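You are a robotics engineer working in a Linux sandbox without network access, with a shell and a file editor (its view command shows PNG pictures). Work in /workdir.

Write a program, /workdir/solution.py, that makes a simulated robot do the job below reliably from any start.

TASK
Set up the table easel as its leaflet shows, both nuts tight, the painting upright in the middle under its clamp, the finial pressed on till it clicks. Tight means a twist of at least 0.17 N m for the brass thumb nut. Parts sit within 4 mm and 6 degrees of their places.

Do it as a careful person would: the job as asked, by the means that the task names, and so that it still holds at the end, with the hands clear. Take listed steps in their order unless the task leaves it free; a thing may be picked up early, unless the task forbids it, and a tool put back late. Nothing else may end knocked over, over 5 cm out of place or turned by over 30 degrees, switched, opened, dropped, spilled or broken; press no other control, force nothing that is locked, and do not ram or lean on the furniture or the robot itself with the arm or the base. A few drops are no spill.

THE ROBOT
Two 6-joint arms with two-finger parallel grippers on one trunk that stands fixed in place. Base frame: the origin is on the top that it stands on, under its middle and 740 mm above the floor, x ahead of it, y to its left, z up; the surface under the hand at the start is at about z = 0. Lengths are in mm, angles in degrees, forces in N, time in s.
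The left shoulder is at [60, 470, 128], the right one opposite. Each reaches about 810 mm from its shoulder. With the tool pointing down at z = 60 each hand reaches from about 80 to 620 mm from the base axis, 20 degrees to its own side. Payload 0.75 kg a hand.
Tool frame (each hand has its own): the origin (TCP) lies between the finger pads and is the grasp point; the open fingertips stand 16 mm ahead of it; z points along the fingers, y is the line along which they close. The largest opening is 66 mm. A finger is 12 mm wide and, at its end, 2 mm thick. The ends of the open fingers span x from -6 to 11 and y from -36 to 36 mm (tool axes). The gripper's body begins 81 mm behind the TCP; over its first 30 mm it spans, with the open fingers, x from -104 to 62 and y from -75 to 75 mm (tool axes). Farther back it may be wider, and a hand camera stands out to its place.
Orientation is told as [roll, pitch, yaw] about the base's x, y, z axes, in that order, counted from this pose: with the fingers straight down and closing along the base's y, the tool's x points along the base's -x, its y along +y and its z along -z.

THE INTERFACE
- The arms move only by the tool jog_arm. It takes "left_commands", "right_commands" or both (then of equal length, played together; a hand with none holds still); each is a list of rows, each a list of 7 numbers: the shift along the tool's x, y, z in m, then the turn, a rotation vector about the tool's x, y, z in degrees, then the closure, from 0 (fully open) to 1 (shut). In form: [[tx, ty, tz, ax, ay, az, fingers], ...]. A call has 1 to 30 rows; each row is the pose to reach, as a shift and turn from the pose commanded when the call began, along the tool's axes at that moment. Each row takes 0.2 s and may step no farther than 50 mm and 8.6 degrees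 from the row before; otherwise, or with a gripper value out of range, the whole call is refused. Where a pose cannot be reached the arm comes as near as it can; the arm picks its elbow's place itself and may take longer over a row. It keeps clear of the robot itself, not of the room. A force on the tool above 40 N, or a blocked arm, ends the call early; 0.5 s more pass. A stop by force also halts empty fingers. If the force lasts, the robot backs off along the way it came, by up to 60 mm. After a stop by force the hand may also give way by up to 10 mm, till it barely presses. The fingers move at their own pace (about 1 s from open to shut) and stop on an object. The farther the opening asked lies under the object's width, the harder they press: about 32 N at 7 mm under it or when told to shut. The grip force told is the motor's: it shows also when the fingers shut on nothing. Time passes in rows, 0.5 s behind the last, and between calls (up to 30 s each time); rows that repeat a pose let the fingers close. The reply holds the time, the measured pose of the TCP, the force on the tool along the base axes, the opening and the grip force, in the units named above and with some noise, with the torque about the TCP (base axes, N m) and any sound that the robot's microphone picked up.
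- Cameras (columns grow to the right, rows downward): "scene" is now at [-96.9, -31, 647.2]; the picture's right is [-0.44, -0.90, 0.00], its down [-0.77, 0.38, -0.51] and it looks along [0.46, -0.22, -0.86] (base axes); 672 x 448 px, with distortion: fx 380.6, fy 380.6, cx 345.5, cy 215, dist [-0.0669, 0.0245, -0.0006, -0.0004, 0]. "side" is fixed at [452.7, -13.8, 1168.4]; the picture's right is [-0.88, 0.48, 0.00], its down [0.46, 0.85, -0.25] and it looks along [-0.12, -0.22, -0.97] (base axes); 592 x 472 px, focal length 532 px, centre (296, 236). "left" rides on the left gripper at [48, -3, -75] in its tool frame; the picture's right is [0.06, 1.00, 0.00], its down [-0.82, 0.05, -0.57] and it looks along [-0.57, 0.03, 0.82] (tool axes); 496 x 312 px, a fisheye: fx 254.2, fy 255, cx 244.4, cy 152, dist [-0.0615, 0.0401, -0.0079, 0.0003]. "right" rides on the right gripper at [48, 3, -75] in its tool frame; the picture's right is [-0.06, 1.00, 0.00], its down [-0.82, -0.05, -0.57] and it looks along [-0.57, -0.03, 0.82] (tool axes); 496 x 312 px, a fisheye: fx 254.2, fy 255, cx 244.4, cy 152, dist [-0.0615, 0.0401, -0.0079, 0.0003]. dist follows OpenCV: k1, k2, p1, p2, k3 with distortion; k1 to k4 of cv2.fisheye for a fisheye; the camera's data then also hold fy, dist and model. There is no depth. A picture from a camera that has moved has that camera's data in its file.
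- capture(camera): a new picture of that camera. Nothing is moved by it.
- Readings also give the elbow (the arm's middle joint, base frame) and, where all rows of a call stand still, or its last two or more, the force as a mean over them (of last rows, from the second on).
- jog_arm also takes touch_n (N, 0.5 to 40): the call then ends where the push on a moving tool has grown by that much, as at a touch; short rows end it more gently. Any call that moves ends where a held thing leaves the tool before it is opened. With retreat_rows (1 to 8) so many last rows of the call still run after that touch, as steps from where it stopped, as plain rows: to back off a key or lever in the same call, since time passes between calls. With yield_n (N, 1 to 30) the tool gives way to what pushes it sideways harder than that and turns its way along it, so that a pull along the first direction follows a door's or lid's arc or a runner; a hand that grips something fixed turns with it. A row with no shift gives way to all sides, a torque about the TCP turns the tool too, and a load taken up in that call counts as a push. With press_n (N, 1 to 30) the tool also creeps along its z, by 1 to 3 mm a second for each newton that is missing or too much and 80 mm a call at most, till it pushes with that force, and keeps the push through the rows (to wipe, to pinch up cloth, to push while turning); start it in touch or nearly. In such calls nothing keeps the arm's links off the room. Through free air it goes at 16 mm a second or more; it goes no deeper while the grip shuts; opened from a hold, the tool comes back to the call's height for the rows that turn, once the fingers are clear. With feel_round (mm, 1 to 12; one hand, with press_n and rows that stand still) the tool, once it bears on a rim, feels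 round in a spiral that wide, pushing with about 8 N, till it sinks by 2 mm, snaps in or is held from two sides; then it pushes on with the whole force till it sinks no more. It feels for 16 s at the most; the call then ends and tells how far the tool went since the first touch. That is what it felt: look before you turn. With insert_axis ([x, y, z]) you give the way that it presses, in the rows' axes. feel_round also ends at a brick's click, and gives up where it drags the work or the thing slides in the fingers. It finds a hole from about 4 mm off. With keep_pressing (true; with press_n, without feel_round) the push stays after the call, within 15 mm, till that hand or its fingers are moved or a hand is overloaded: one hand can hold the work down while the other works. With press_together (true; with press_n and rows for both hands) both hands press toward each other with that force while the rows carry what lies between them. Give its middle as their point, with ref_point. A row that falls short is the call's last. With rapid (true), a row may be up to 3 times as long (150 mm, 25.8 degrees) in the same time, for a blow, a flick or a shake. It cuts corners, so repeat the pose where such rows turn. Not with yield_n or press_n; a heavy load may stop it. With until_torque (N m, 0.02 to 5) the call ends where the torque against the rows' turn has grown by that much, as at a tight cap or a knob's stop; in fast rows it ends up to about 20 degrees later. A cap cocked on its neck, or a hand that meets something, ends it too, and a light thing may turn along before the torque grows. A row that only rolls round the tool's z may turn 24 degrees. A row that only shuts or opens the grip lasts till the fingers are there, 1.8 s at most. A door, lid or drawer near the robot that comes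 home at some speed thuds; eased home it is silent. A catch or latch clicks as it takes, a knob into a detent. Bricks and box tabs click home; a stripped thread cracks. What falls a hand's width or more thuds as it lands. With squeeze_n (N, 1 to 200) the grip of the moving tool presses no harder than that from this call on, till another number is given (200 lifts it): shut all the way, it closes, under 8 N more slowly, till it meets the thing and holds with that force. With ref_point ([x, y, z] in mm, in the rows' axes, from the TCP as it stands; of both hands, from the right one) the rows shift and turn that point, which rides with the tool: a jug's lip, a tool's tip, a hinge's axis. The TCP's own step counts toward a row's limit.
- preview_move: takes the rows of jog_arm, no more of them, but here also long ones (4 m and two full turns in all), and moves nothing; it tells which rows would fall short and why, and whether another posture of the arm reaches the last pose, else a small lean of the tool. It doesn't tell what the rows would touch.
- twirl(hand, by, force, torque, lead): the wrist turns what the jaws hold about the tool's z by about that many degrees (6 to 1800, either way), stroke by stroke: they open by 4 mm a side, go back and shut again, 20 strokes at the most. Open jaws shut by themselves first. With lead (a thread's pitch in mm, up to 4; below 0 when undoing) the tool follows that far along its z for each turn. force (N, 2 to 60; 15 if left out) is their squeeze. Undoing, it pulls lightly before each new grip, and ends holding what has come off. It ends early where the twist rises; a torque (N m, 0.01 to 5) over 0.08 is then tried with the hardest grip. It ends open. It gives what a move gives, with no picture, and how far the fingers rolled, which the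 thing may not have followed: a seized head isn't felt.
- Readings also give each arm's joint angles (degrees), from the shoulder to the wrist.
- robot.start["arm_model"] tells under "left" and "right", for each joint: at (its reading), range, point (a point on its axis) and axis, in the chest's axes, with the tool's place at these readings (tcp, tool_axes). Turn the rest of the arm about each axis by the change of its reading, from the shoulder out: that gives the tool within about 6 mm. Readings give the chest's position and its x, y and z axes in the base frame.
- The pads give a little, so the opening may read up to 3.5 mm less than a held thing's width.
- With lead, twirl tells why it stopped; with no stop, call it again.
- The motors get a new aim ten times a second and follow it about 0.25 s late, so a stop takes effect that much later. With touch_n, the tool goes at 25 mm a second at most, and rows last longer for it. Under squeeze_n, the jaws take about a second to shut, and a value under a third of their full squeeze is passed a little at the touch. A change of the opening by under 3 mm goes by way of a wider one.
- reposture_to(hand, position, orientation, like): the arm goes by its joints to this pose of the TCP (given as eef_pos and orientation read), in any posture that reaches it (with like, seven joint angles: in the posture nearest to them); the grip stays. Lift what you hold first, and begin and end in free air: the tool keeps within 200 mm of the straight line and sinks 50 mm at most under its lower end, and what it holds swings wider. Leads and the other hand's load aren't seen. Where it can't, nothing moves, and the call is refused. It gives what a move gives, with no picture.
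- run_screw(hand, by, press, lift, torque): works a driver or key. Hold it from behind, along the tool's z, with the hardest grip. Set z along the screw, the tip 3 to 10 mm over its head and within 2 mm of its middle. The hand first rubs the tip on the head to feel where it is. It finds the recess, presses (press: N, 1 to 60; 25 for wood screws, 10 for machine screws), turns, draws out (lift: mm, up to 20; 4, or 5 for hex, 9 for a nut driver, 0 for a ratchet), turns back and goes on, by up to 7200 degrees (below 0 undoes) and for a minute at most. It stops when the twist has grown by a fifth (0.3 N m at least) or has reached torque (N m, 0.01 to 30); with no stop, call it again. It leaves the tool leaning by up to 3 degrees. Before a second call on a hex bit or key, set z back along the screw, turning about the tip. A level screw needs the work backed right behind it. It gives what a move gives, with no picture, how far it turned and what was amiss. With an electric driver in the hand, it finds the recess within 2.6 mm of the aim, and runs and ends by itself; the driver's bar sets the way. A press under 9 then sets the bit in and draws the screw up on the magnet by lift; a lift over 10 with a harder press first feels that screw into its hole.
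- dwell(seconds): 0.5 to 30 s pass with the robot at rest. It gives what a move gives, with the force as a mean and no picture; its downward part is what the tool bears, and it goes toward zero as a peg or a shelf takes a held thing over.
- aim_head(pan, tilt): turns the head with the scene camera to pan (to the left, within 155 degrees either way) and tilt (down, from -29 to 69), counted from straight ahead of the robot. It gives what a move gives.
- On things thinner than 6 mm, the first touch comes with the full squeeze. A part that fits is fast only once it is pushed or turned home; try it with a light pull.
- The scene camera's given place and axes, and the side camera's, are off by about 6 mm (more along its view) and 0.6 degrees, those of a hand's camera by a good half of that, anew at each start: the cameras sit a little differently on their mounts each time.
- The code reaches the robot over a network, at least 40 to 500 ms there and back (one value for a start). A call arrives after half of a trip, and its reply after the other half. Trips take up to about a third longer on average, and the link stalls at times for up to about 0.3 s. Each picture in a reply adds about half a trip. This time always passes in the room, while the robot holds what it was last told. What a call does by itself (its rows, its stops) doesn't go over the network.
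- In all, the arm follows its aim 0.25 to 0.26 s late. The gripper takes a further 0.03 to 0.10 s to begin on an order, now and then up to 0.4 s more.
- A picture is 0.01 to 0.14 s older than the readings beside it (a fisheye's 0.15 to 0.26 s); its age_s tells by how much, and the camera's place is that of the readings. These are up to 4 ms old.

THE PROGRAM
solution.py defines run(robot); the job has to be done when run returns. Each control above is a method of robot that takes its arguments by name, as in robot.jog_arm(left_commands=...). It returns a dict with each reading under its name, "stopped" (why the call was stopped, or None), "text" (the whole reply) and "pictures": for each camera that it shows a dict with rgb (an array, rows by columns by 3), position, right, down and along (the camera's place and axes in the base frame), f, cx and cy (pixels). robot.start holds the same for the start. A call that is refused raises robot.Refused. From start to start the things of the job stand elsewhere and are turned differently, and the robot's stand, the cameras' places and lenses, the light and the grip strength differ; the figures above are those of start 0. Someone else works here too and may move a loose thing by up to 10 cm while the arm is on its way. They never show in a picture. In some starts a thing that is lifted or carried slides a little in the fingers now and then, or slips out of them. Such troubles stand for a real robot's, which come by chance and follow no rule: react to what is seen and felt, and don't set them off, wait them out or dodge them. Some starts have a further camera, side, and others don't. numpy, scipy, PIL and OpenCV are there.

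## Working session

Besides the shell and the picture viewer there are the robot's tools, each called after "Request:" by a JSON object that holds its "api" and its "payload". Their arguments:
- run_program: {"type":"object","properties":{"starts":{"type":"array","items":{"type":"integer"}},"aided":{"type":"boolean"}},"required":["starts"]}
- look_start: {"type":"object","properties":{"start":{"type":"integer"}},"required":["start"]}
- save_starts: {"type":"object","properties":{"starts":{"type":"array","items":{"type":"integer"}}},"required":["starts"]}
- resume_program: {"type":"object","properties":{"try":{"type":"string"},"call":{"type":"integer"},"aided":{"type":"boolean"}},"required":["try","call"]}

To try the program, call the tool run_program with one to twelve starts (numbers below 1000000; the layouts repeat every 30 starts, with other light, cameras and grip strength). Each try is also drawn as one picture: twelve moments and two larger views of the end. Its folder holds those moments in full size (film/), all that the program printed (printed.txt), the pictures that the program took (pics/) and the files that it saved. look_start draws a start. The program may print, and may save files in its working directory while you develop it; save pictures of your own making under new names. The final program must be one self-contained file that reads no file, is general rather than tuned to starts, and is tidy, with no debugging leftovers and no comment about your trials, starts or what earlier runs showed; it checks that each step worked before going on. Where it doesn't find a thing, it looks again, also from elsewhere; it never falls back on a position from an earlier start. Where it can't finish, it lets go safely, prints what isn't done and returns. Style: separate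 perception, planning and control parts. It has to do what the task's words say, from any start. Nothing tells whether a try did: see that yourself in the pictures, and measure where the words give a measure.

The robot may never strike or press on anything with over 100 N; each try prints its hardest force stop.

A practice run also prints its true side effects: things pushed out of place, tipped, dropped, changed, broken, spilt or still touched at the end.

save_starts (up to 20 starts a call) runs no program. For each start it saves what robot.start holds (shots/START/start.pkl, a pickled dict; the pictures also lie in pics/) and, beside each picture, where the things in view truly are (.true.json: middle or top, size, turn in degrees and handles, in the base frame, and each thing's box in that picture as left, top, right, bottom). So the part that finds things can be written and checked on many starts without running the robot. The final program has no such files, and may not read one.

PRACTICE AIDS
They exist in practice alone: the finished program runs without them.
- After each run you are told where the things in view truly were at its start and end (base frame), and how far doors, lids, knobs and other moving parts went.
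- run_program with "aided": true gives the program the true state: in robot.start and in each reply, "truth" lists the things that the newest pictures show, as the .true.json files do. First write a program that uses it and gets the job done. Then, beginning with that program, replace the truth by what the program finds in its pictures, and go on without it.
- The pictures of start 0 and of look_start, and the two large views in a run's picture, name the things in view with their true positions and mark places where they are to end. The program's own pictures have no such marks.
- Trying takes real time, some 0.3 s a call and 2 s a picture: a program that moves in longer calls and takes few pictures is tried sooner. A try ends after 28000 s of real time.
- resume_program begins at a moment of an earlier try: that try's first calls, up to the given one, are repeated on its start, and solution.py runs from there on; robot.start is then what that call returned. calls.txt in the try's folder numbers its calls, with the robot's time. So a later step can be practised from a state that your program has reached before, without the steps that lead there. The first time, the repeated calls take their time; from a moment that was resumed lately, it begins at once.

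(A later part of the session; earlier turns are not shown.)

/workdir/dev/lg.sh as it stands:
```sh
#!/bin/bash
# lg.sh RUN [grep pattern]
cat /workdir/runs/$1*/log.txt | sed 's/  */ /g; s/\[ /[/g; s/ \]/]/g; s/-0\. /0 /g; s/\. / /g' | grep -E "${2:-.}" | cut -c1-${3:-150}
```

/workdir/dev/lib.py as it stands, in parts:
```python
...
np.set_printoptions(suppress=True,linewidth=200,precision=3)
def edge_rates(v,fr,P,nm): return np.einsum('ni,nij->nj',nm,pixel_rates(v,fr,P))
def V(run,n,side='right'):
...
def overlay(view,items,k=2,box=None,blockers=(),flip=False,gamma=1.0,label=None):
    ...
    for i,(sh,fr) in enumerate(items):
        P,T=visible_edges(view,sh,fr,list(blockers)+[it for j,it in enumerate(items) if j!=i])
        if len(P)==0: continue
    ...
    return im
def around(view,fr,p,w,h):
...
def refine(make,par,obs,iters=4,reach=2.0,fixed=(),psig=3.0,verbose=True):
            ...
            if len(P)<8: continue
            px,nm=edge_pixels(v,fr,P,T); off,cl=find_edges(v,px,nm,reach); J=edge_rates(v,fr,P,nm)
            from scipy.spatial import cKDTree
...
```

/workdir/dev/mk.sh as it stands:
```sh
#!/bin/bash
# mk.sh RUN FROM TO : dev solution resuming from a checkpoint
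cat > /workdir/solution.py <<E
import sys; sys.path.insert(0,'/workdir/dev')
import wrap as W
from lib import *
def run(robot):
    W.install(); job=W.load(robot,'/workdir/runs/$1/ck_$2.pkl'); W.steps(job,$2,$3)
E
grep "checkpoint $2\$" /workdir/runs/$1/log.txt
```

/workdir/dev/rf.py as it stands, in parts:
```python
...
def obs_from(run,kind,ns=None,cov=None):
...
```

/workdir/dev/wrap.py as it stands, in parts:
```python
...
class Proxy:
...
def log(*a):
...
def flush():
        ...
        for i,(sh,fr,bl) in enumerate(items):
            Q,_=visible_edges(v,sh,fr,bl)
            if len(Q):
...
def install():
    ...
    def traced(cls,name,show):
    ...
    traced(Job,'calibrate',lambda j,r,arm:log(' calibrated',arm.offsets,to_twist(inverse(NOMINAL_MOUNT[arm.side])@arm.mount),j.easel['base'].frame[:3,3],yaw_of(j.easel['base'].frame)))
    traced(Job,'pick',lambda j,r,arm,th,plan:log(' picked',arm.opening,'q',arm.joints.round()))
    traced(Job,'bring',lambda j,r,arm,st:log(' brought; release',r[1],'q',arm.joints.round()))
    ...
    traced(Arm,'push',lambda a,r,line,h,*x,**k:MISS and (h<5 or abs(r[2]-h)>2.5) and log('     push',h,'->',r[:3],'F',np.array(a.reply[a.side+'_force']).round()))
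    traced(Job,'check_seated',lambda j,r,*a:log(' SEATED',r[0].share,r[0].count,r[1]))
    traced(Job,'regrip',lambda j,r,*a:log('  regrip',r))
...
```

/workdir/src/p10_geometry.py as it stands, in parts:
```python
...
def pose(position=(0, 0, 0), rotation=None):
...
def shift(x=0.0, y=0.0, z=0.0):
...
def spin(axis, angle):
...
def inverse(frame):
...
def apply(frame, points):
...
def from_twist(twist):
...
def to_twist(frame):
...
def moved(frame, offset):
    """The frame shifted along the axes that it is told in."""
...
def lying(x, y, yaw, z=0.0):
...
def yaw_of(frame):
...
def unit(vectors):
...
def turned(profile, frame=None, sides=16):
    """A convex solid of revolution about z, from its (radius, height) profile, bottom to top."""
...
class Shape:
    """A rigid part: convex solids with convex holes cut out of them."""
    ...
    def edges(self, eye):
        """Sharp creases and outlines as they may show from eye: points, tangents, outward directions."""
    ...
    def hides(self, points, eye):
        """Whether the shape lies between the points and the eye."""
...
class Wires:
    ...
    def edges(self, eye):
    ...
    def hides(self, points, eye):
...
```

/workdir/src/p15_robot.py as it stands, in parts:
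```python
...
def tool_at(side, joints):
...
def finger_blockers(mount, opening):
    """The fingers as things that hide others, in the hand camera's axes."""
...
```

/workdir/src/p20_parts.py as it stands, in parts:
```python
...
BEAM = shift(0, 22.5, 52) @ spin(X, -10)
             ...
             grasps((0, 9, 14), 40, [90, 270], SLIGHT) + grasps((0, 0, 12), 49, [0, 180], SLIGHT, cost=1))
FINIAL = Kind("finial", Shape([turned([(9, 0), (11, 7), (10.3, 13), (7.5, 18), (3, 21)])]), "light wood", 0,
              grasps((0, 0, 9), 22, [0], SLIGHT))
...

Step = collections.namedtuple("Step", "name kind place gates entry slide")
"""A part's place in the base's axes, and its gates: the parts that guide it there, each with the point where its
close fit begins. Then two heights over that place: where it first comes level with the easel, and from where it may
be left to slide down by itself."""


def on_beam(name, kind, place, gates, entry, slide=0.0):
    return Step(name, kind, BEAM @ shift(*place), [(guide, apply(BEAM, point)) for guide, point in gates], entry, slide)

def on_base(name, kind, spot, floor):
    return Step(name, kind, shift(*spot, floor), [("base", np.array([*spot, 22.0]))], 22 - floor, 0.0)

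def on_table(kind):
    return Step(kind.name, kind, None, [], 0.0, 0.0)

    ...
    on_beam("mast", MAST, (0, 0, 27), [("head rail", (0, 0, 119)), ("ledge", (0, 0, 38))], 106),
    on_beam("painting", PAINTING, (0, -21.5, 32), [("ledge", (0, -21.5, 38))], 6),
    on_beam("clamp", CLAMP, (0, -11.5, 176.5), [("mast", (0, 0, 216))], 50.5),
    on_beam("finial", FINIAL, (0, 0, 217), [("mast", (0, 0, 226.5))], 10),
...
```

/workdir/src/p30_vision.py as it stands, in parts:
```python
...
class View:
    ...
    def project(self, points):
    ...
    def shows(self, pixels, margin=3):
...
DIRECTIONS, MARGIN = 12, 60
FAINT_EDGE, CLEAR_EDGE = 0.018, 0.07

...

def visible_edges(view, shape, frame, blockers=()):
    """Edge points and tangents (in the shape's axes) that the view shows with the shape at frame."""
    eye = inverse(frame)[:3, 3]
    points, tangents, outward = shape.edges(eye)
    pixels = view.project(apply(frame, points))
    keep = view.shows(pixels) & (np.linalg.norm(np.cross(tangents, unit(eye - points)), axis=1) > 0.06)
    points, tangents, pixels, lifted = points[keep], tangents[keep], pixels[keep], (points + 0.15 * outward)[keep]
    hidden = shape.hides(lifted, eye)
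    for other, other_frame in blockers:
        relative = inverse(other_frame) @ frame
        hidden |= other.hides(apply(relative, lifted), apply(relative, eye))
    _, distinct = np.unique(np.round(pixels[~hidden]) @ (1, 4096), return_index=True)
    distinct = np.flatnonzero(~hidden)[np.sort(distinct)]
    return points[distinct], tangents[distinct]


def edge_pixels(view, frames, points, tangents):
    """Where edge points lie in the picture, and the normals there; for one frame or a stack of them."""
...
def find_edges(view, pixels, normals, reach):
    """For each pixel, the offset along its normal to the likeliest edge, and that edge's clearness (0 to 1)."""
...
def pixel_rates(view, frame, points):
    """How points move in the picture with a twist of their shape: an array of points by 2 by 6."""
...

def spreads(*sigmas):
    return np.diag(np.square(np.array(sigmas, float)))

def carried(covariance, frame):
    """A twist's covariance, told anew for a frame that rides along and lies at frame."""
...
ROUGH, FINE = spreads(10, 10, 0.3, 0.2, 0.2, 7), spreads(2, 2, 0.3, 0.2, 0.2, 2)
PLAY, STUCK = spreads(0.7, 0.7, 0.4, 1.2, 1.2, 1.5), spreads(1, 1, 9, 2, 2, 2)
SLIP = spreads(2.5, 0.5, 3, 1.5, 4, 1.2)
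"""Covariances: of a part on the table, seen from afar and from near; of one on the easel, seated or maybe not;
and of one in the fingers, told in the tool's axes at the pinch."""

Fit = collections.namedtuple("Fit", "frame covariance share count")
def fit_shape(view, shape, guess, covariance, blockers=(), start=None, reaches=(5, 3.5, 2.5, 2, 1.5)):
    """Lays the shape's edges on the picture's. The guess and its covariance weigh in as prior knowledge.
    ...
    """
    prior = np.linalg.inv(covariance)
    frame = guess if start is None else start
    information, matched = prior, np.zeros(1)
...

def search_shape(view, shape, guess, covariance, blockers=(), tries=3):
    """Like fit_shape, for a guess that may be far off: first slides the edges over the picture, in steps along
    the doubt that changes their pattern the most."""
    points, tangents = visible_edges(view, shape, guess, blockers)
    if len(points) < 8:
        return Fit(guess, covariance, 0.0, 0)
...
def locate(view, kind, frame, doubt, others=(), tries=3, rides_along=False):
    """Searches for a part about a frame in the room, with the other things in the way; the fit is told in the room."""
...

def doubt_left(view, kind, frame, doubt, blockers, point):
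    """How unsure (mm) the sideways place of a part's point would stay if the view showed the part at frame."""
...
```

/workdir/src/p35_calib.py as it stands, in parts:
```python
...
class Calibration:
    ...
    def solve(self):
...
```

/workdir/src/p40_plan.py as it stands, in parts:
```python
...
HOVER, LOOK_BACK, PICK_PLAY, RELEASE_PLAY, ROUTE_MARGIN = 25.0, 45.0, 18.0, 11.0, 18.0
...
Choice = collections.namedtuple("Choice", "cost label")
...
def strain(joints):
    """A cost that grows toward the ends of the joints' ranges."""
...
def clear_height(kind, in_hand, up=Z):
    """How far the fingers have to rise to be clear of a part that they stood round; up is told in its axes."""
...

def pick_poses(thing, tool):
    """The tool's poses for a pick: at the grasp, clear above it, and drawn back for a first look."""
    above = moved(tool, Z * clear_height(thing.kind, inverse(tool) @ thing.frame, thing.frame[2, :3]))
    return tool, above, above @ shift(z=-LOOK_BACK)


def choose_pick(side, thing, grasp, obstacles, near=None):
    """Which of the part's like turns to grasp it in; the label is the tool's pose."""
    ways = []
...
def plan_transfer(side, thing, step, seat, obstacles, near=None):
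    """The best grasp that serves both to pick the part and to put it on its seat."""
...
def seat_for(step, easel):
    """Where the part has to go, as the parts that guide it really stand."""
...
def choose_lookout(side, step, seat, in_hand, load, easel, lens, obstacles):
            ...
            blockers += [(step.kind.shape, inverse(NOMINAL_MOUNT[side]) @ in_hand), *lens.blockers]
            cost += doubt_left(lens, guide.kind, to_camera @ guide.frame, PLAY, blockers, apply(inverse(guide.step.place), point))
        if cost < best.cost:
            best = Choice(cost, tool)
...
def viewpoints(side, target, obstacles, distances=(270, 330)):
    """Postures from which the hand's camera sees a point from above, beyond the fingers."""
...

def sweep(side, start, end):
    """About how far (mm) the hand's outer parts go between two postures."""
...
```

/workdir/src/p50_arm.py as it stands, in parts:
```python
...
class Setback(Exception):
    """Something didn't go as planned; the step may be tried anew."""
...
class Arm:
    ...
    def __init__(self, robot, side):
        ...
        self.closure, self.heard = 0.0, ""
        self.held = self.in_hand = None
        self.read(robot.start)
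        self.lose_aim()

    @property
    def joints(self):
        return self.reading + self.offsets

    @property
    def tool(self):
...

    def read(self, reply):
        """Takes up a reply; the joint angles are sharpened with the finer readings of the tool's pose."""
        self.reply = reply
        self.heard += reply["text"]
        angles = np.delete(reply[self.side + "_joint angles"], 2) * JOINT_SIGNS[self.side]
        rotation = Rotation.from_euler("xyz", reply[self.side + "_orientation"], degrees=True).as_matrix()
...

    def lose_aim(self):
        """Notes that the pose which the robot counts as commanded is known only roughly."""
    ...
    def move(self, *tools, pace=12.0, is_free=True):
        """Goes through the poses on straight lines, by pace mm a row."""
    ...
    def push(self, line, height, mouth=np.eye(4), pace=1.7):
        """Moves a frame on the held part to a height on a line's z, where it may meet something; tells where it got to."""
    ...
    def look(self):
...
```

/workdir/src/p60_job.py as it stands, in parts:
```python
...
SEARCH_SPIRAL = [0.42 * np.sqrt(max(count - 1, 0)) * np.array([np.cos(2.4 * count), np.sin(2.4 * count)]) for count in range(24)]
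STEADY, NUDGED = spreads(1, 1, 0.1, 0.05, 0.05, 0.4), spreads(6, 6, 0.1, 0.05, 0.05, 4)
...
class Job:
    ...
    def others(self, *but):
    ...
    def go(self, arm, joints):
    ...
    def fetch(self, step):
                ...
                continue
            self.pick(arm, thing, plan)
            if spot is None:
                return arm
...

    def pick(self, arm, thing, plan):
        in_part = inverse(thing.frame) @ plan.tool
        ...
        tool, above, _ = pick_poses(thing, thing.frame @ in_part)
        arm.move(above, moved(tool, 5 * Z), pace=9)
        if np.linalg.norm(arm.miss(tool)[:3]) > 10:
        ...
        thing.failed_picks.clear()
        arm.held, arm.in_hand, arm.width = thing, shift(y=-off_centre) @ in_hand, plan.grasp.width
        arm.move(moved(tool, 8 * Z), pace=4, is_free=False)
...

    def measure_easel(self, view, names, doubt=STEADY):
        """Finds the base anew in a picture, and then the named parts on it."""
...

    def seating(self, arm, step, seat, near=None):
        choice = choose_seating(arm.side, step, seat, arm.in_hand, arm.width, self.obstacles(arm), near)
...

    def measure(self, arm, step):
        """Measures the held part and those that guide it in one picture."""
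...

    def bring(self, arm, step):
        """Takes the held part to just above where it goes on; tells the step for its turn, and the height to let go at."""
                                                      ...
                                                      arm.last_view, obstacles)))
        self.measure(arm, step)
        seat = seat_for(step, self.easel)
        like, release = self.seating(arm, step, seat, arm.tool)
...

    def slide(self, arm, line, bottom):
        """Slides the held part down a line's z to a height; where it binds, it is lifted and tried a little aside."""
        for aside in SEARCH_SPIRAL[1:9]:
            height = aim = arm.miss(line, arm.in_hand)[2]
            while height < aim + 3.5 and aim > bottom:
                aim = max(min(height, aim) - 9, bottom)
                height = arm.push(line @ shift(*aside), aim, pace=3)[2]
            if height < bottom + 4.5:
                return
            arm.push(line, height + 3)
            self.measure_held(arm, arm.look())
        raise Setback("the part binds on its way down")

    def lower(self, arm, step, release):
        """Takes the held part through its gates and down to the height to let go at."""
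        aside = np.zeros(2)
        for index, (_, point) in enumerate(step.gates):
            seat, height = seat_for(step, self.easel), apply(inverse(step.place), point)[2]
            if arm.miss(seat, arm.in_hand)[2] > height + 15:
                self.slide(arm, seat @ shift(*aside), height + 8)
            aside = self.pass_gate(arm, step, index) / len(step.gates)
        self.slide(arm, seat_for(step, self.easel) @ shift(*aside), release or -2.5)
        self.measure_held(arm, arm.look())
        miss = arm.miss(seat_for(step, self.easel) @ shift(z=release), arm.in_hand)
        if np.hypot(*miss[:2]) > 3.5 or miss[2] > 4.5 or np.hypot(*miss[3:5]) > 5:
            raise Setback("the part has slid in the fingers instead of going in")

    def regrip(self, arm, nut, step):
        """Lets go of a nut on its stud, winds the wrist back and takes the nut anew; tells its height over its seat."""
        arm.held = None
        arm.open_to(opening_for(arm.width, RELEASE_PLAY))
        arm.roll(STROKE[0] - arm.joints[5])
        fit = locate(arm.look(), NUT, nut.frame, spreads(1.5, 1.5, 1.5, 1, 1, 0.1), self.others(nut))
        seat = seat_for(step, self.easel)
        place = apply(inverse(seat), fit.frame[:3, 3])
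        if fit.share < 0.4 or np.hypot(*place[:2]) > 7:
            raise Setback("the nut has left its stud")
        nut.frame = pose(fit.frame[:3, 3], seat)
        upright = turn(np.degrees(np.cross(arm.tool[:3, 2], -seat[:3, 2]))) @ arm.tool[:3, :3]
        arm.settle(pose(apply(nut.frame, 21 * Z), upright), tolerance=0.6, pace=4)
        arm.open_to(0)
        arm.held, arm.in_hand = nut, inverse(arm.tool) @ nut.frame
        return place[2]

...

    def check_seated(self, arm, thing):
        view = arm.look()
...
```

View /workdir/v/a.png

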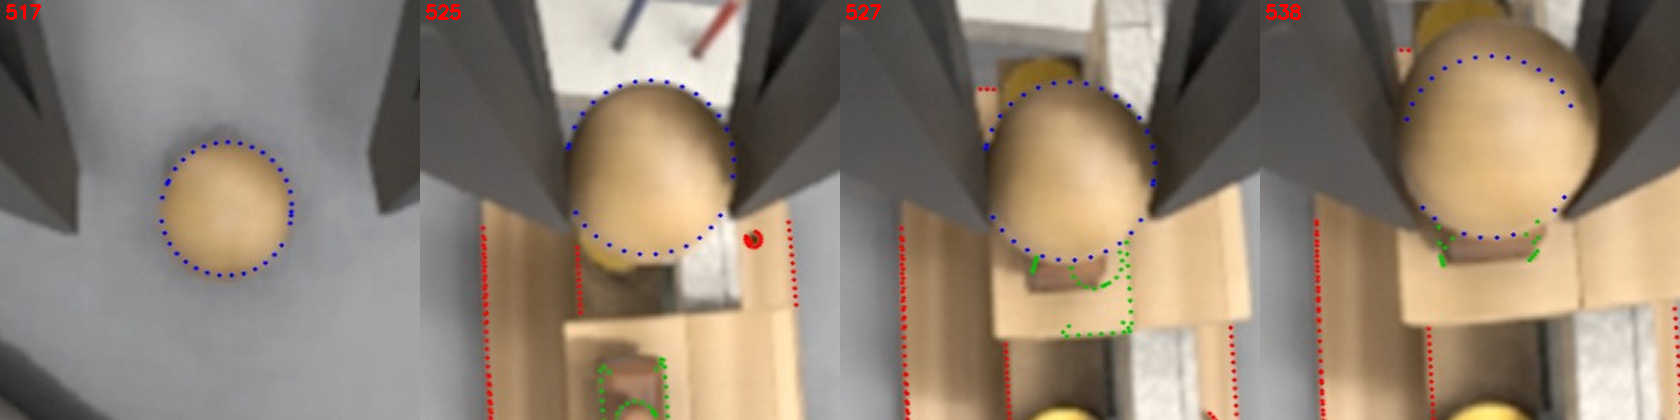

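```bash
cd /workdir && python3 - <<'E'
p='src/p30_vision.py'; s=open(p).read()
old=s[s.index("def visible_edges"):s.index("def edge_pixels")]
new='''def visible_edges(view, shape, frame, blockers=()):
    """Edge points, tangents and outward directions (in the shape's axes) that the view shows with the shape at frame."""
    eye = inverse(frame)[:3, 3]
    points, tangents, outward = shape.edges(eye)
    pixels = view.project(apply(frame, points))
    keep = np.flatnonzero(view.shows(pixels) & (np.linalg.norm(np.cross(tangents, unit(eye - points)), axis=1) > 0.06))
    lifted = (points + 0.15 * outward)[keep]
    hidden = shape.hides(lifted, eye)
    for other, other_frame in blockers:
        relative = inverse(other_frame) @ frame
        hidden |= other.hides(apply(relative, lifted), apply(relative, eye))
    keep = keep[~hidden]
    keep = keep[np.sort(np.unique(np.round(pixels[keep]) @ (1, 4096), return_index=True)[1])]
    return points[keep], tangents[keep], outward[keep]


'''
s=s.replace(old,new)
old=s[s.index("def spreads"):s.index("def carried")]
new='''def edge_rates(view, frame, points, normals, outward):
    """How edge points move along their normals with a twist of their shape and, seventh, as it swells."""
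    rates = np.einsum("ni,nij->nj", normals, pixel_rates(view, frame, points))
    return np.c_[rates, (rates[:, :3] * outward).sum(axis=1)]


def with_swell(covariance):
    """The information of a prior on a shape's twist and on how much fatter it shows than it is."""
    information = np.pad(np.linalg.inv(covariance), (0, 1))
    information[6, 6] = SWELL ** -2
    return information


def spreads(*sigmas):
    return np.diag(np.square(np.array(sigmas, float)))


'''
s=s.replace(old,new)
s=s.replace("FAINT_EDGE, CLEAR_EDGE = 0.018, 0.07","FAINT_EDGE, CLEAR_EDGE, SWELL = 0.018, 0.07, 0.25")
old=s[s.index("    prior = np.linalg.inv(covariance)\n    frame = guess if"):s.index("def search_shape")]
new='''    prior = with_swell(covariance)
    frame = guess if start is None else start
    information, matched = prior, np.zeros(1)
    for reach in reaches:
        points, tangents, outward = visible_edges(view, shape, frame, blockers)
        if len(points) < 8:
            return Fit(guess, covariance, 0.0, 0)
        pixels, normals = edge_pixels(view, frame, points, tangents)
        offsets, clearness = find_edges(view, pixels, normals, reach)
        rates = edge_rates(view, frame, points, normals, outward)
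        away = np.r_[to_twist(inverse(guess) @ frame), 0]
        change = np.zeros(7)
        for softness in np.array([0.7, 0.45, 0.3, 0.3]) * reach:
            weights = clearness / (1 + ((offsets - rates @ change) / softness) ** 2) ** 2
            information = prior + rates.T @ (rates * weights[:, None])
            change = np.linalg.solve(information, rates.T @ (weights * offsets) - prior @ away)
        frame = frame @ from_twist(change[:6])
        matched = (clearness > 0.1) & (np.abs(offsets - rates @ change) < 0.8)
    return Fit(frame, np.linalg.inv(information)[:6, :6], matched.mean(), int(matched.sum()))


'''
s=s.replace(old,new)
s=s.replace("    points, tangents = visible_edges(view, shape, guess, blockers)\n","    points, tangents, _ = visible_edges(view, shape, guess, blockers)\n")
old=s[s.index("def doubt_left"):]
new='''def steadied(fit, frame, doubt):
    """The fit's frame drawn toward another that is known within a doubt; None if the two can't be the same."""
    away = to_twist(inverse(frame) @ fit.frame)
    weighed = np.linalg.solve(doubt + fit.covariance, away)
    return frame @ from_twist(doubt @ weighed) if away @ weighed < 16 else None


def doubt_left(view, kind, frame, doubt, blockers, point):
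    """The variances along a part's axes that would stay for a point of it if the view showed the part at frame."""
    points, tangents, outward = visible_edges(view, kind.shape, frame, blockers)
    rates = edge_rates(view, frame, points, edge_pixels(view, frame, points, tangents)[1], outward)
    return np.diag(carried(np.linalg.inv(with_swell(doubt) + 0.5 * rates.T @ rates)[:6, :6], pose(point)))[:3]
'''
s=s.replace(old,new)
s=s.replace('''SLIP = spreads(2.5, 0.5, 3, 1.5, 4, 1.2)
"""Covariances: of a part on the table, seen from afar and from near; of one on the easel, seated or maybe not;
and of one in the fingers, told in the tool's axes at the pinch."""''','''GRIP, SLIP = spreads(0.9, 0.5, 0.7, 1.5, 2.5, 1.5), spreads(3, 0.6, 4, 1.5, 5, 1.5)
"""Covariances: of a part on the table, seen from afar and from near; of one on the easel, seated or maybe not;
and of one in the fingers, as taken or maybe slipped, told in the tool's axes at the pinch."""''')
open(p,'w').write(s)

p='src/p40_plan.py'; s=open(p).read()
s=s.replace('''            cost += doubt_left(lens, guide.kind, to_camera @ guide.frame, PLAY, blockers, apply(inverse(guide.step.place), point))
''','''            point = apply(inverse(guide.step.place), point)
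            cost += np.sqrt(doubt_left(lens, guide.kind, to_camera @ guide.frame, PLAY, blockers, point)[:2].sum())
''')
s=s.replace('''def sweep(side''','''def choose_inspections(side, start, thing, easel, lens, obstacles):
    """Postures near start from which the camera sees the base and how high a part sits on the easel, the best first."""
    postures = viewpoints(side, apply(thing.frame, thing.kind.shape.centre), obstacles, (170, 230))
    choices = []
    for joints in sorted(postures, key=lambda joints: sweep(side, start, joints))[:24]:
        to_camera = inverse(tool_at(side, joints) @ NOMINAL_MOUNT[side])
        cost = sweep(side, start, joints) / 900 + strain(joints) / 10
        for seen, doubt, axes in ((thing, STUCK, [2]), (easel["base"], ROUGH, [0, 1])):
            blockers = [(other.kind.shape, to_camera @ other.frame) for other in easel.values() if other is not seen]
            blockers += finger_blockers(NOMINAL_MOUNT[side], FULL_OPENING)
            cost += np.sqrt(doubt_left(lens, seen.kind, to_camera @ seen.frame, doubt, blockers, (0, 0, 0))[axes].sum())
        choices.append(Choice(cost, joints))
    return [choice.label for choice in sorted(choices, key=lambda choice: choice.cost)]


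def sweep(side''')
old=s[s.index("def pick_poses"):s.index("def choose_pick")]
new='''def pick_poses(thing, tool):
    """The tool's poses for a pick: at the grasp, clear above it, and drawn back for a first look."""
    up = thing.frame[:3, 2] if thing.step else Z
    above = moved(tool, up * clear_height(thing.kind, inverse(tool) @ thing.frame, up @ thing.frame[:3, :3]))
    return tool, above, above @ shift(z=-LOOK_BACK)


'''
s=s.replace(old,new)
open(p,'w').write(s)

p='src/p20_parts.py'; s=open(p).read()
s=s.replace('''Step = collections.namedtuple("Step", "name kind place gates entry slide")''','''Step = collections.namedtuple("Step", "name kind place gates entry slide snug", defaults=(0.0, np.eye(4)))''')
s=s.replace('''be left to slide down by itself."""''','''be left to slide down by itself. Last, how it is nudged as it is set down."""''')
s=s.replace('''def on_beam(name, kind, place, gates, entry, slide=0.0):
    return Step(name, kind, BEAM @ shift(*place), [(guide, apply(BEAM, point)) for guide, point in gates], entry, slide)''','''def on_beam(name, kind, place, gates, *rest, **named):
    return Step(name, kind, BEAM @ shift(*place), [(guide, apply(BEAM, point)) for guide, point in gates], *rest, **named)''')
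s=s.replace("22 - floor, 0.0)","22 - floor)").replace("None, [], 0.0, 0.0)","None, [], 0.0)")
s=s.replace('''[("ledge", (0, -21.5, 38))], 6),''','''[("ledge", (0, -21.5, 38))], 6, snug=shift(y=2.5) @ spin(X, 2)),''')
s=s.replace('''[("mast", (0, 0, 216))], 50.5),''','''[("mast", (0, 0, 216))], 50.5, snug=shift(y=1.5)),''')
s=s.replace("turned([(9, 0), (11, 7), (10.3, 13), (7.5, 18), (3, 21)])","turned([(10, 0), (11, 3), (11, 11), (9.6, 15.6), (6.4, 19.1), (2, 21)])")
open(p,'w').write(s)

import re
for p in ('dev/lib.py','dev/wrap.py'):
    s=open(p).read(); s=s.replace("P,T=visible_edges","P,T,_=visible_edges").replace("Q,_=visible_edges","Q,_,_=visible_edges").replace("def edge_rates(v,fr,P,nm)","def edge_rates6(v,fr,P,nm)").replace("J=edge_rates(","J=edge_rates6(")
    open(p,'w').write(s)
E
cat > /tmp/a.py <<'E'
import sys; sys.path.insert(0,'/workdir/dev')
from rf import *
def mk(r0,z1,r,z2,r3,r4): return Shape([turned([(r0,0),(r,z1),(r+.001,z2),(r3,15.6),(r4,19.1),(2,21)])])
o=obs_from('030','finial',(514,517,525,527))
for x in o[2:]:
    x['cov']=spreads(.7,.7,.5,1,1,1)
    x['guess']=x['frame']=o[2]['guess']
for x in o:
    f=fit_shape(x['view'],FINIAL.shape,x['guess'],x['cov'],x['blockers'],x['frame']); x['frame']=f.frame; print(f.share,f.count,to_twist(inverse(x['guess'])@f.frame))
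ims=[overlay(x['view'],[(FINIAL.shape,x['frame'])],k=5,blockers=x['blockers'],box=around(x['view'],x['frame'],(0,0,10),90,90),flip=True) for x in o[:4]]
cv2.imwrite('/workdir/v/a.png',np.hstack(ims))
E
python3 /tmp/a.py
```

```text
0.5945945945945946 22 [-0.286 -7.79  -0.097 -0.01  -0.005  0.002]
0.7073170731707317 29 [ 0.045  0.26  -0.051  0.004 -0.003  0.   ]
0.6176470588235294 21 [-0.17  -0.074  0.045  0.07  -0.01  -0.   ]
0.6875 22 [ 0.023  0.086  0.06   0.115 -0.003 -0.   ]
```

View /workdir/v/a.png

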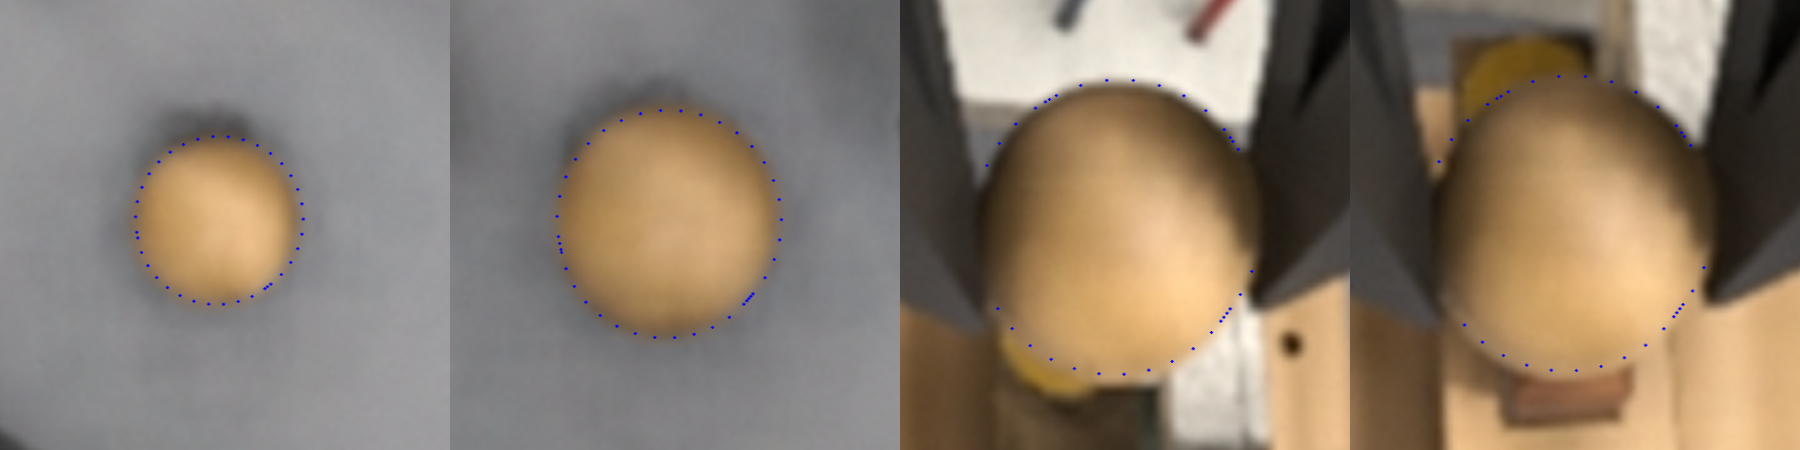

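```bash
cd /workdir && python3 - <<'E'
p='src/p50_arm.py'; s=open(p).read()
s=s.replace('''        self.held = self.in_hand = None
''','''        self.held = self.in_hand = self.as_taken = None
''')
s=s.replace('''        self.heard += reply["text"]
''','''        self.heard += " ".join(line for line in reply["text"].splitlines() if line.startswith("heard"))
''')
s=s.replace('''    def lose_aim(self):''','''    def hold(self, thing, in_hand):
        self.held, self.in_hand, self.as_taken = thing, in_hand, in_hand

    def lose_aim(self):''')
open(p,'w').write(s)

p='src/p60_job.py'; s=open(p).read()
s=s.replace('''            self.pick(arm, thing, plan)
            if spot is None:''','''            self.grip(arm, thing, plan)
            arm.move(moved(arm.tool, 8 * Z), pace=4, is_free=False)
            arm.move(moved(arm.tool, (30 + thing.frame[2, 3]) * Z), pace=8)
            if spot is None:''')
s=s.replace("    def pick(self, arm, thing, plan):","    def grip(self, arm, thing, plan):")
s=s.replace("        arm.move(above, moved(tool, 5 * Z), pace=9)","        arm.move(above, moved(tool, 5 * unit(above[:3, 3] - tool[:3, 3])), pace=9)")
old=s[s.index("        arm.held, arm.in_hand, arm.width = thing"):s.index("    def measure_easel")]
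new='''        arm.hold(thing, shift(y=-off_centre) @ in_hand)
        arm.width = plan.grasp.width

    def measure_held(self, arm, view):
        """Finds how the part really sits in the fingers: about as it was taken, or else it has slipped."""
        at_pinch = pose(-PINCH) @ arm.in_hand
        fit = locate(view, arm.held.kind, arm.held.frame, carried(SLIP, at_pinch), self.easel.values(), 5, rides_along=True)
        if fit.share < 0.45:
            raise Setback("the part wasn't seen in the fingers")
        frame = steadied(fit, arm.tool @ arm.as_taken, carried(GRIP, at_pinch))
        if frame is None:
            frame, arm.as_taken = fit.frame, inverse(arm.tool) @ fit.frame
        arm.held.frame, arm.in_hand = frame, inverse(arm.tool) @ frame

'''
s=s.replace(old,new)
s=s.replace("        arm.held, arm.in_hand = nut, inverse(arm.tool) @ nut.frame\n","        arm.hold(nut, inverse(arm.tool) @ nut.frame)\n")
old=s[s.index("    def slide(self"):s.index("    def regrip")]
new='''    def slide(self, arm, line, bottom):
        """Slides the held part down a line's z to a height; where it binds, it is lifted and tried a little aside.
        Tells whether it got there."""
        for count, aside in enumerate(SEARCH_SPIRAL[1:7]):
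            if count:
                arm.push(line, arm.miss(line, arm.in_hand)[2] + 3)
                self.measure_held(arm, arm.look())
            height = aim = arm.miss(line, arm.in_hand)[2]
            while height < aim + 3.5 and aim > bottom:
                aim = max(min(height, aim) - 9, bottom)
                height = arm.push(line @ shift(*aside), aim, pace=3)[2]
            if height < bottom + 4.5:
                return True
        return False

    def pass_gates(self, arm, step):
        """Takes the held part through its gates; tells the line along which it has gone in."""
        aside = np.zeros(2)
        for index, (_, point) in enumerate(step.gates):
            seat, height = seat_for(step, self.easel), apply(inverse(step.place), point)[2]
            if arm.miss(seat, arm.in_hand)[2] > height + 15 and not self.slide(arm, seat @ shift(*aside), height + 8):
                raise Setback("the part binds on its way down")
            aside = self.pass_gate(arm, step, index) / len(step.gates)
        return seat_for(step, self.easel) @ shift(*aside)

    def lower(self, arm, step, line, release):
        """Takes the held part, which is through its gates, down to the height to let go at or as far as it goes."""
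        self.slide(arm, line @ step.snug, release or -2.5)
        self.measure_held(arm, arm.look())
        miss = arm.miss(line, arm.in_hand)
        deepest_gate = min(apply(inverse(step.place), point)[2] for _, point in step.gates)
        if np.hypot(*miss[:2]) > 4 or miss[2] > deepest_gate - 2.5 or np.hypot(*miss[3:5]) > 5:
            raise Setback("the part has slid in the fingers instead of going in")

    def press_on(self, arm, line):
        """Pushes the held finial down its dowel, a little harder each time, till it clicks."""
        for height in (1, -2, -4, -6, -8, -10):
            if arm.has_clicked:
                return
            arm.push(line, height)
        if not arm.has_clicked:
            raise Setback("the finial doesn't click")

'''
s=s.replace(old,new)
old=s[s.index("    def check_seated"):]
new='''    def inspect(self, arm, thing):
        """Looks at a part on the easel from aside; tells how high over its seat it is."""
        arm.closure = 0.0
        obstacles = self.obstacles(arm)
        for joints in choose_inspections(arm.side, arm.joints, thing, self.easel, arm.last_view, obstacles)[:4]:
            self.go(arm, joints)
            view = arm.look()
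            self.measure_easel(view, [], NUDGED)
            seat = seat_for(thing.step, self.easel)
            fit = locate(view, thing.kind, seat, STUCK, self.others(thing), tries=6)
            if fit.share > 0.5 and fit.count > 20:
                thing.frame = fit.frame
                return apply(inverse(seat), fit.frame[:3, 3])[2]
        raise Setback("the part isn't seen on the easel")

    def reseat(self, arm, thing):
        """Takes a part that hangs on its way down anew, and slides it further."""
        step, seat = thing.step, seat_for(thing.step, self.easel)
        plan = plan_transfer(arm.side, thing, step, seat, self.obstacles(arm, thing), arm.tool)
        if plan.grasp is None:
            raise Setback("no grasp was found")
        self.grip(arm, thing, plan)
        like, release = self.seating(arm, step, seat, arm.tool)
        self.slide(arm, seat @ like @ step.snug, release or -2.5)
        self.let_go(arm, HOVER)

    def mount(self, step):
        arm = self.fetch(step)
        thing, arm.heard = arm.held, ""
        step, release = self.bring(arm, step)
        line = self.pass_gates(arm, step)
        if step.kind is NUT:
            self.screw_on(arm, step)
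        elif step.kind is FINIAL:
            self.press_on(arm, line)
        else:
            self.lower(arm, step, line, release)
        self.let_go(arm, step.entry + HOVER - release)
        thing.step, thing.frame = step, seat_for(step, self.easel)
        self.easel[step.name] = thing
        for _ in range(3):
            if self.inspect(arm, thing) < 2.8:
                thing.frame = seat_for(step, self.easel)
                return
            self.reseat(arm, thing)
        raise Setback("the part doesn't come down to its seat")
'''
s=s.replace(old,new)
open(p,'w').write(s)
p='src/p50_arm.py'; s=open(p).read()
s=s.replace('''    def read(self, reply):''','''    @property
    def has_clicked(self):
        return "snap" in self.heard or "click" in self.heard

    def read(self, reply):''')
open(p,'w').write(s)
p='dev/wrap.py'; s=open(p).read()
s=s.replace("traced(Job,'pick',","traced(Job,'grip',")
s=s.replace("traced(Job,'check_seated',lambda j,r,*a:log(' SEATED',r[0].share,r[0].count,r[1]))","traced(Job,'inspect',lambda j,r,*a:log(' SEATED',r))\n    st0=L.steadied\n    def steadied(fit,frame,doubt):\n        r=st0(fit,frame,doubt)\n        if r is None: log('   SLIPPED',to_twist(inverse(frame)@fit.frame))\n        return r\n    L.steadied=steadied")
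open(p,'w').write(s)
E
grep -n "heard" runs/030_start2/log.txt | head -2; dev/mk.sh 025_start2 8 15
```

```text
16:[531 896s]    reply jog_arm heard: snap
[377 610s] == checkpoint 8
```

Request:
{"api": "resume_program", "payload": {"try": "025_start2", "call": 377, "aided": true}}

```text
start 2: the program ran to its end; ended at 768 s after 88 calls; force stops 0; side effects: ez clamp is still touched; picture: runs/031_start2/film.png
truly, at the start (base frame, mm): easel base middle [261.0, -224.0, 28.0], turned -84.0 degrees; easel post middle [338.0, -398.0, 84.0], turned -89.0 degrees; square collar middle [351.0, -59.0, 11.0], turned -111.0 degrees; easel post middle [393.0, -397.0, 84.0], turned -89.0 degrees; square collar middle [303.0, -51.0, 11.0], turned -103.0 degrees; canvas ledge middle [162.0, 0.0, 8.0], turned -109.0 degrees; head rail middle [275.0, 50.0, 7.0], turned -83.0 degrees; easel mast middle [448.0, -395.0, 106.0], turned -89.0 degrees; tulip painting middle [453.0, -41.0, 83.0], turned -78.0 degrees; canvas clamp middle [363.0, 103.0, 10.0], turned -79.0 degrees; water dipper middle [496.0, -494.0, 19.0], turned -119.0 degrees; short round brush middle [243.0, -400.0, 70.0], turned -89.0 degrees; short round brush middle [288.0, -399.0, 70.0], turned -89.0 degrees; brass thumb nut middle [216.0, -469.0, 7.0], turned -22.0 degrees; brass thumb nut middle [279.0, -510.0, 7.0], turned 2.0 degrees; wooden finial middle [386.0, -476.0, 11.0], turned 21.0 degrees
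truly, at the end (base frame, mm): easel base middle [261.0, -224.0, 28.0], turned -84.0 degrees; easel post middle [298.0, -271.0, 105.0], turned -85.0 degrees; easel post middle [289.0, -172.0, 105.0], turned -86.0 degrees; canvas ledge middle [279.0, -223.0, 83.0], turned -84.0 degrees; head rail middle [304.0, -221.0, 162.0], turned -84.0 degrees; easel mast middle [307.0, -220.0, 177.0], turned -84.0 degrees; tulip painting middle [283.0, -221.0, 161.0], turned -84.0 degrees; canvas clamp middle [364.0, 107.0, 34.0], turned -79.0 degrees; water dipper middle [496.0, -494.0, 19.0], turned -119.0 degrees; short round brush middle [243.0, -400.0, 70.0], turned -89.0 degrees; short round brush middle [288.0, -399.0, 70.0], turned -89.0 degrees; brass thumb nut middle [311.0, -270.0, 176.0], turned -176.0 degrees; brass thumb nut middle [302.0, -170.0, 176.0], turned 111.0 degrees; wooden finial middle [386.0, -476.0, 11.0], turned 21.0 degrees; tile holder middle [358.0, 205.0, 9.0], turned -80.0 degrees; round clay tile middle [253.0, 198.0, 6.0], turned -90.0 degrees
cpu 23
```

```bash
cd /workdir && dev/lg.sh 031 . 160 | grep -v "fit base" | head -130
```

```text
[377 609s] STEP 8 mast
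[377 609s] work [445.4 -400.5 6.] right cost 3.36 tilt 14.0 w 12 
[380 616s] fit mast 0.56/35 [-2.9 2.2 0 0 0 -0.7]
[383 619s] fit mast 0.73/71 [-0.2 0 0 0 0 -0.1]
[386 625s] picked 11.0 q [3 7 96 14 77 89.]
[390 633s] fit mast 0.89/123 [0.3 -0.9 -0.2 -0.4 0.2 0.6]
[390 633s] fit head rail 0.75/139 [0.6 -1.4 -0.2 -0.4 0 -0.1]
[390 633s] fit ledge 0.75/191 [-0.1 -0.3 -0.1 1.2 0.1 -0.3]
[391 638s] brought; release 0.0 q [33 6 62 18 112 126.]
[396 645s] push -4.0 -> [-0.2 -0.6 -2.7] F [2 1 2.]
[397 646s] push -6.5 -> [-0.3 0.1 -7.3] F [-1 -2 -1.]
[398 646s] fit mast 0.85/114 [-0.1 0.8 -0.3 0.3 0.1 -0.1]
[409 664s] push -4.0 -> [0.2 -0.6 -1.7] F [2 2 -0.]
[410 665s] push 4.0 -> [-0.7 0.3 4.9] F [-2 -1 -2.]
[411 665s] fit mast 0.81/88 [0.4 0.5 -0.2 0.2 -0.1 -0.2]
[411 665s] fit head rail 0.85/51 [0.4 -1.3 0.1 0.2 0.2 -0.4]
[411 665s] fit ledge 0.61/71 [-0.1 2.7 -0.4 -0.4 -0.5 -0.6]
[415 672s] push -4.0 -> [-0.9 0.9 0.7] F [3 1 7.]
[416 673s] push 4.0 -> [-0.1 -0.6 5.1] F [-1 0 -1.]
[417 673s] fit mast 0.85/93 [1.8 -1.4 -0.1 -0.6 -0.7 0.6]
[417 673s] fit head rail 0.75/46 [0.7 -1.9 0.1 0.4 0.2 -0.1]
[417 673s] fit ledge 0.60/56 [0 -1.3 0.1 -0.2 0 0.2]
[420 679s] push -4.0 -> [-0.3 0.2 -3.] F [4 1 2.]
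[421 681s] push -6.5 -> [0.6 -0.2 -8.4] F [-1 -1 -3.]
[422 681s] fit mast 0.82/94 [0.5 0.7 0.1 0.3 -0.2 -0.5]
[423 683s] push -2.5 -> [-1.9 1.3 0.2] F [2 0 8.]
[424 683s] fit mast 0.82/84 [1.5 -0.7 -0.4 -0.3 -0.6 0.5]
[428 693s] fit mast 0.79/103 [0.1 0.2 0.7 -0.4 -0.1 -1.]
[428 693s] SEATED 0.66
[428 693s] == checkpoint 9
[428 693s] STEP 9 painting
[428 693s] work [454.1 -44.5 8.] right cost 2.87 tilt 54.0 w 14 
[430 699s] fit painting 0.79/145 [-2.2 -0.5 -0.2 0 0 1.2]
[433 702s] fit painting 0.85/172 [0 -0.1 -0.2 0.1 0 0.2]
[438 709s] picked 12.9 q [26 30 78 57 68 83.]
[442 718s] fit painting 0.94/163 [-0.3 0.2 -2.4 0.3 -0.2 0.1]
[442 718s] fit ledge 0.74/51 [-0.1 -0.3 0 0 0.2 0.1]
[443 722s] brought; release 0.0 q [6 -12 119 55 86 86.]
[445 724s] push -4.0 -> [0.7 -0.1 -4.2] F [4 1 -0.]
[446 726s] push -6.5 -> [0.3 0.5 -5.] F [0 0 0.]
[447 726s] fit painting 0.80/110 [0.4 0.5 -2 0.2 -0.4 -0.3]
[448 728s] push -2.5 -> [-1.5 -1.2 -0.4] F [3 0 1.]
[449 728s] fit painting 0.85/123 [0.6 -1.3 -2.8 -0.4 -0.6 0.]
[453 736s] fit painting 0.88/194 [-1.4 -0.4 -1 -0.7 -0.3 -0.2]
[453 736s] SEATED -1.03
[453 736s] == checkpoint 10
[453 736s] STEP 10 clamp
[453 736s] work [360.5 106.3 0.] right cost 8.15 tilt 28.0 w 40 
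[457 757s] fit clamp 0.82/136 [4.9 2.1 -0.5 0 0 -0.7]
[460 759s] fit clamp 0.74/138 [-0.1 -0.4 -0.1 -0.1 0 -0.]
[464 766s] picked 38.5 q [69 63 30 -25 73 -118.]
[465 768s] Traceback (most recent call last):
 File "/workdir/dev/wrap.py", line 101, in steps
 log('STEP',i,STEPS[i].name); job.mount(STEPS[i]); save(job,i+1)
 ~~~~~~~~~^^^^^^^^^^
 File "/workdir/src/p60_job.py", line 341, in mount
 arm = self.fetch(step)
 File "/workdir/src/p60_job.py", line 125, in fetch
 arm.move(moved(arm.tool, (30 + thing.frame[2, 3]) * Z), pace=8)
 ~~~~~~~~^^^^^^^^^^^^^^^^^^^^^^^^^^^^^^^^^^^^^^^^^^^^^^^^^^^^^^^
 File "/workdir/src/p50_arm.py", line 125, in move
 raise Setback("a move leads out of reach")
lib.Setback: a move leads out of reach
```

```bash
cd /workdir && python3 - <<'E'
p='src/p60_job.py'; s=open(p).read()
s=s.replace('''            self.grip(arm, thing, plan)
            arm.move(moved(arm.tool, 8 * Z), pace=4, is_free=False)
            arm.move(moved(arm.tool, (30 + thing.frame[2, 3]) * Z), pace=8)
''','''            above = self.grip(arm, thing, plan)
            arm.move(moved(arm.tool, 8 * Z), pace=4, is_free=False)
            arm.move(above, pace=8)
''')
s=s.replace('''    def grip(self, arm, thing, plan):
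''','''    def grip(self, arm, thing, plan):
        """Takes hold of a part; tells the pose above it that the hand came from."""
''')
s=s.replace('''        arm.width = plan.grasp.width
''','''        arm.width = plan.grasp.width
        return above
''')
old=s[s.index("    def measure_easel"):s.index("    def seating")]
new='''    def measure_base(self, view, doubt):
        """Finds the base anew in a picture, and with it all that stands on it; tells whether it showed."""
        base = self.easel["base"]
        fit = locate(view, BASE, lying(*base.frame[:2, 3], yaw_of(base.frame)), doubt, self.others(base))
        if fit.share < 0.55 or fit.count < 60:
            return False
        change = fit.frame @ inverse(base.frame)
        for thing in self.easel.values():
            thing.frame = change @ thing.frame
        return True

'''
s=s.replace(old,new)
old=s[s.index("    def measure(self"):s.index("    def bring")]
new='''    def measure(self, arm, step, doubt):
        """Measures the held part, the base and the parts that guide the held one in one picture."""
        view = arm.look()
        self.measure_held(arm, view)
        shows_base = self.measure_base(view, STEADY)
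        for guide in (self.easel[name] for name, _ in step.gates if name != "base"):
            fit = locate(view, guide.kind, guide.frame, doubt, self.others(guide), rides_along=shows_base)
            if fit.share > 0.5 and fit.count > 30:
                guide.frame = fit.frame

'''
s=s.replace(old,new)
s=s.replace('''        self.measure(arm, step)
        seat = seat_for''','''        self.measure(arm, step, PLAY)
        seat = seat_for''')
s=s.replace('''            self.measure(arm, step)
        raise''','''            self.measure(arm, step, PLAY / 9)
        raise''')
s=s.replace('''            self.measure_easel(view, [], NUDGED)
            seat = seat_for(thing.step, self.easel)
            fit = locate(view, thing.kind, seat, STUCK, self.others(thing), tries=6)
''','''            shows_base = self.measure_base(view, NUDGED)
            seat = seat_for(thing.step, self.easel)
            fit = locate(view, thing.kind, seat, STUCK, self.others(thing), 6, rides_along=shows_base)
''')
open(p,'w').write(s)
E
dev/mk.sh 031_start2 10 15
```

```text
[453 736s] == checkpoint 10
```

Request:
{"api": "resume_program", "payload": {"try": "031_start2", "call": 453, "aided": true}}

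```text
start 2: the program ran to its end; ended at 1026 s after 177 calls; force stops 0; side effects: none; picture: runs/032_start2/film.png
truly, at the start (base frame, mm): easel base middle [261.0, -224.0, 28.0], turned -84.0 degrees; easel post middle [338.0, -398.0, 84.0], turned -89.0 degrees; square collar middle [351.0, -59.0, 11.0], turned -111.0 degrees; easel post middle [393.0, -397.0, 84.0], turned -89.0 degrees; square collar middle [303.0, -51.0, 11.0], turned -103.0 degrees; canvas ledge middle [162.0, 0.0, 8.0], turned -109.0 degrees; head rail middle [275.0, 50.0, 7.0], turned -83.0 degrees; easel mast middle [448.0, -395.0, 106.0], turned -89.0 degrees; tulip painting middle [453.0, -41.0, 83.0], turned -78.0 degrees; canvas clamp middle [363.0, 103.0, 10.0], turned -79.0 degrees; water dipper middle [496.0, -494.0, 19.0], turned -119.0 degrees; short round brush middle [243.0, -400.0, 70.0], turned -89.0 degrees; short round brush middle [288.0, -399.0, 70.0], turned -89.0 degrees; brass thumb nut middle [216.0, -469.0, 7.0], turned -22.0 degrees; brass thumb nut middle [279.0, -510.0, 7.0], turned 2.0 degrees; wooden finial middle [386.0, -476.0, 11.0], turned 21.0 degrees
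truly, at the end (base frame, mm): easel base middle [262.0, -224.0, 28.0], turned -85.0 degrees; easel post middle [298.0, -271.0, 105.0], turned -85.0 degrees; easel post middle [289.0, -172.0, 105.0], turned -86.0 degrees; canvas ledge middle [279.0, -223.0, 83.0], turned -84.0 degrees; head rail middle [304.0, -221.0, 162.0], turned -84.0 degrees; easel mast middle [307.0, -220.0, 177.0], turned -85.0 degrees; tulip painting middle [283.0, -220.0, 161.0], turned -84.0 degrees; canvas clamp middle [307.0, -221.0, 237.0], turned -84.0 degrees; water dipper middle [203.0, -155.0, 31.0], turned 22.0 degrees; short round brush middle [243.0, -400.0, 70.0], turned -89.0 degrees; short round brush middle [288.0, -399.0, 70.0], turned -89.0 degrees; brass thumb nut middle [311.0, -270.0, 176.0], turned -176.0 degrees; brass thumb nut middle [302.0, -170.0, 176.0], turned 111.0 degrees; wooden finial middle [326.0, -219.0, 276.0], turned -13.0 degrees; slotted block middle [453.0, -41.0, 14.0], turned -78.0 degrees; peg block middle [348.0, -398.0, 14.0], turned -89.0 degrees
cpu 48
```

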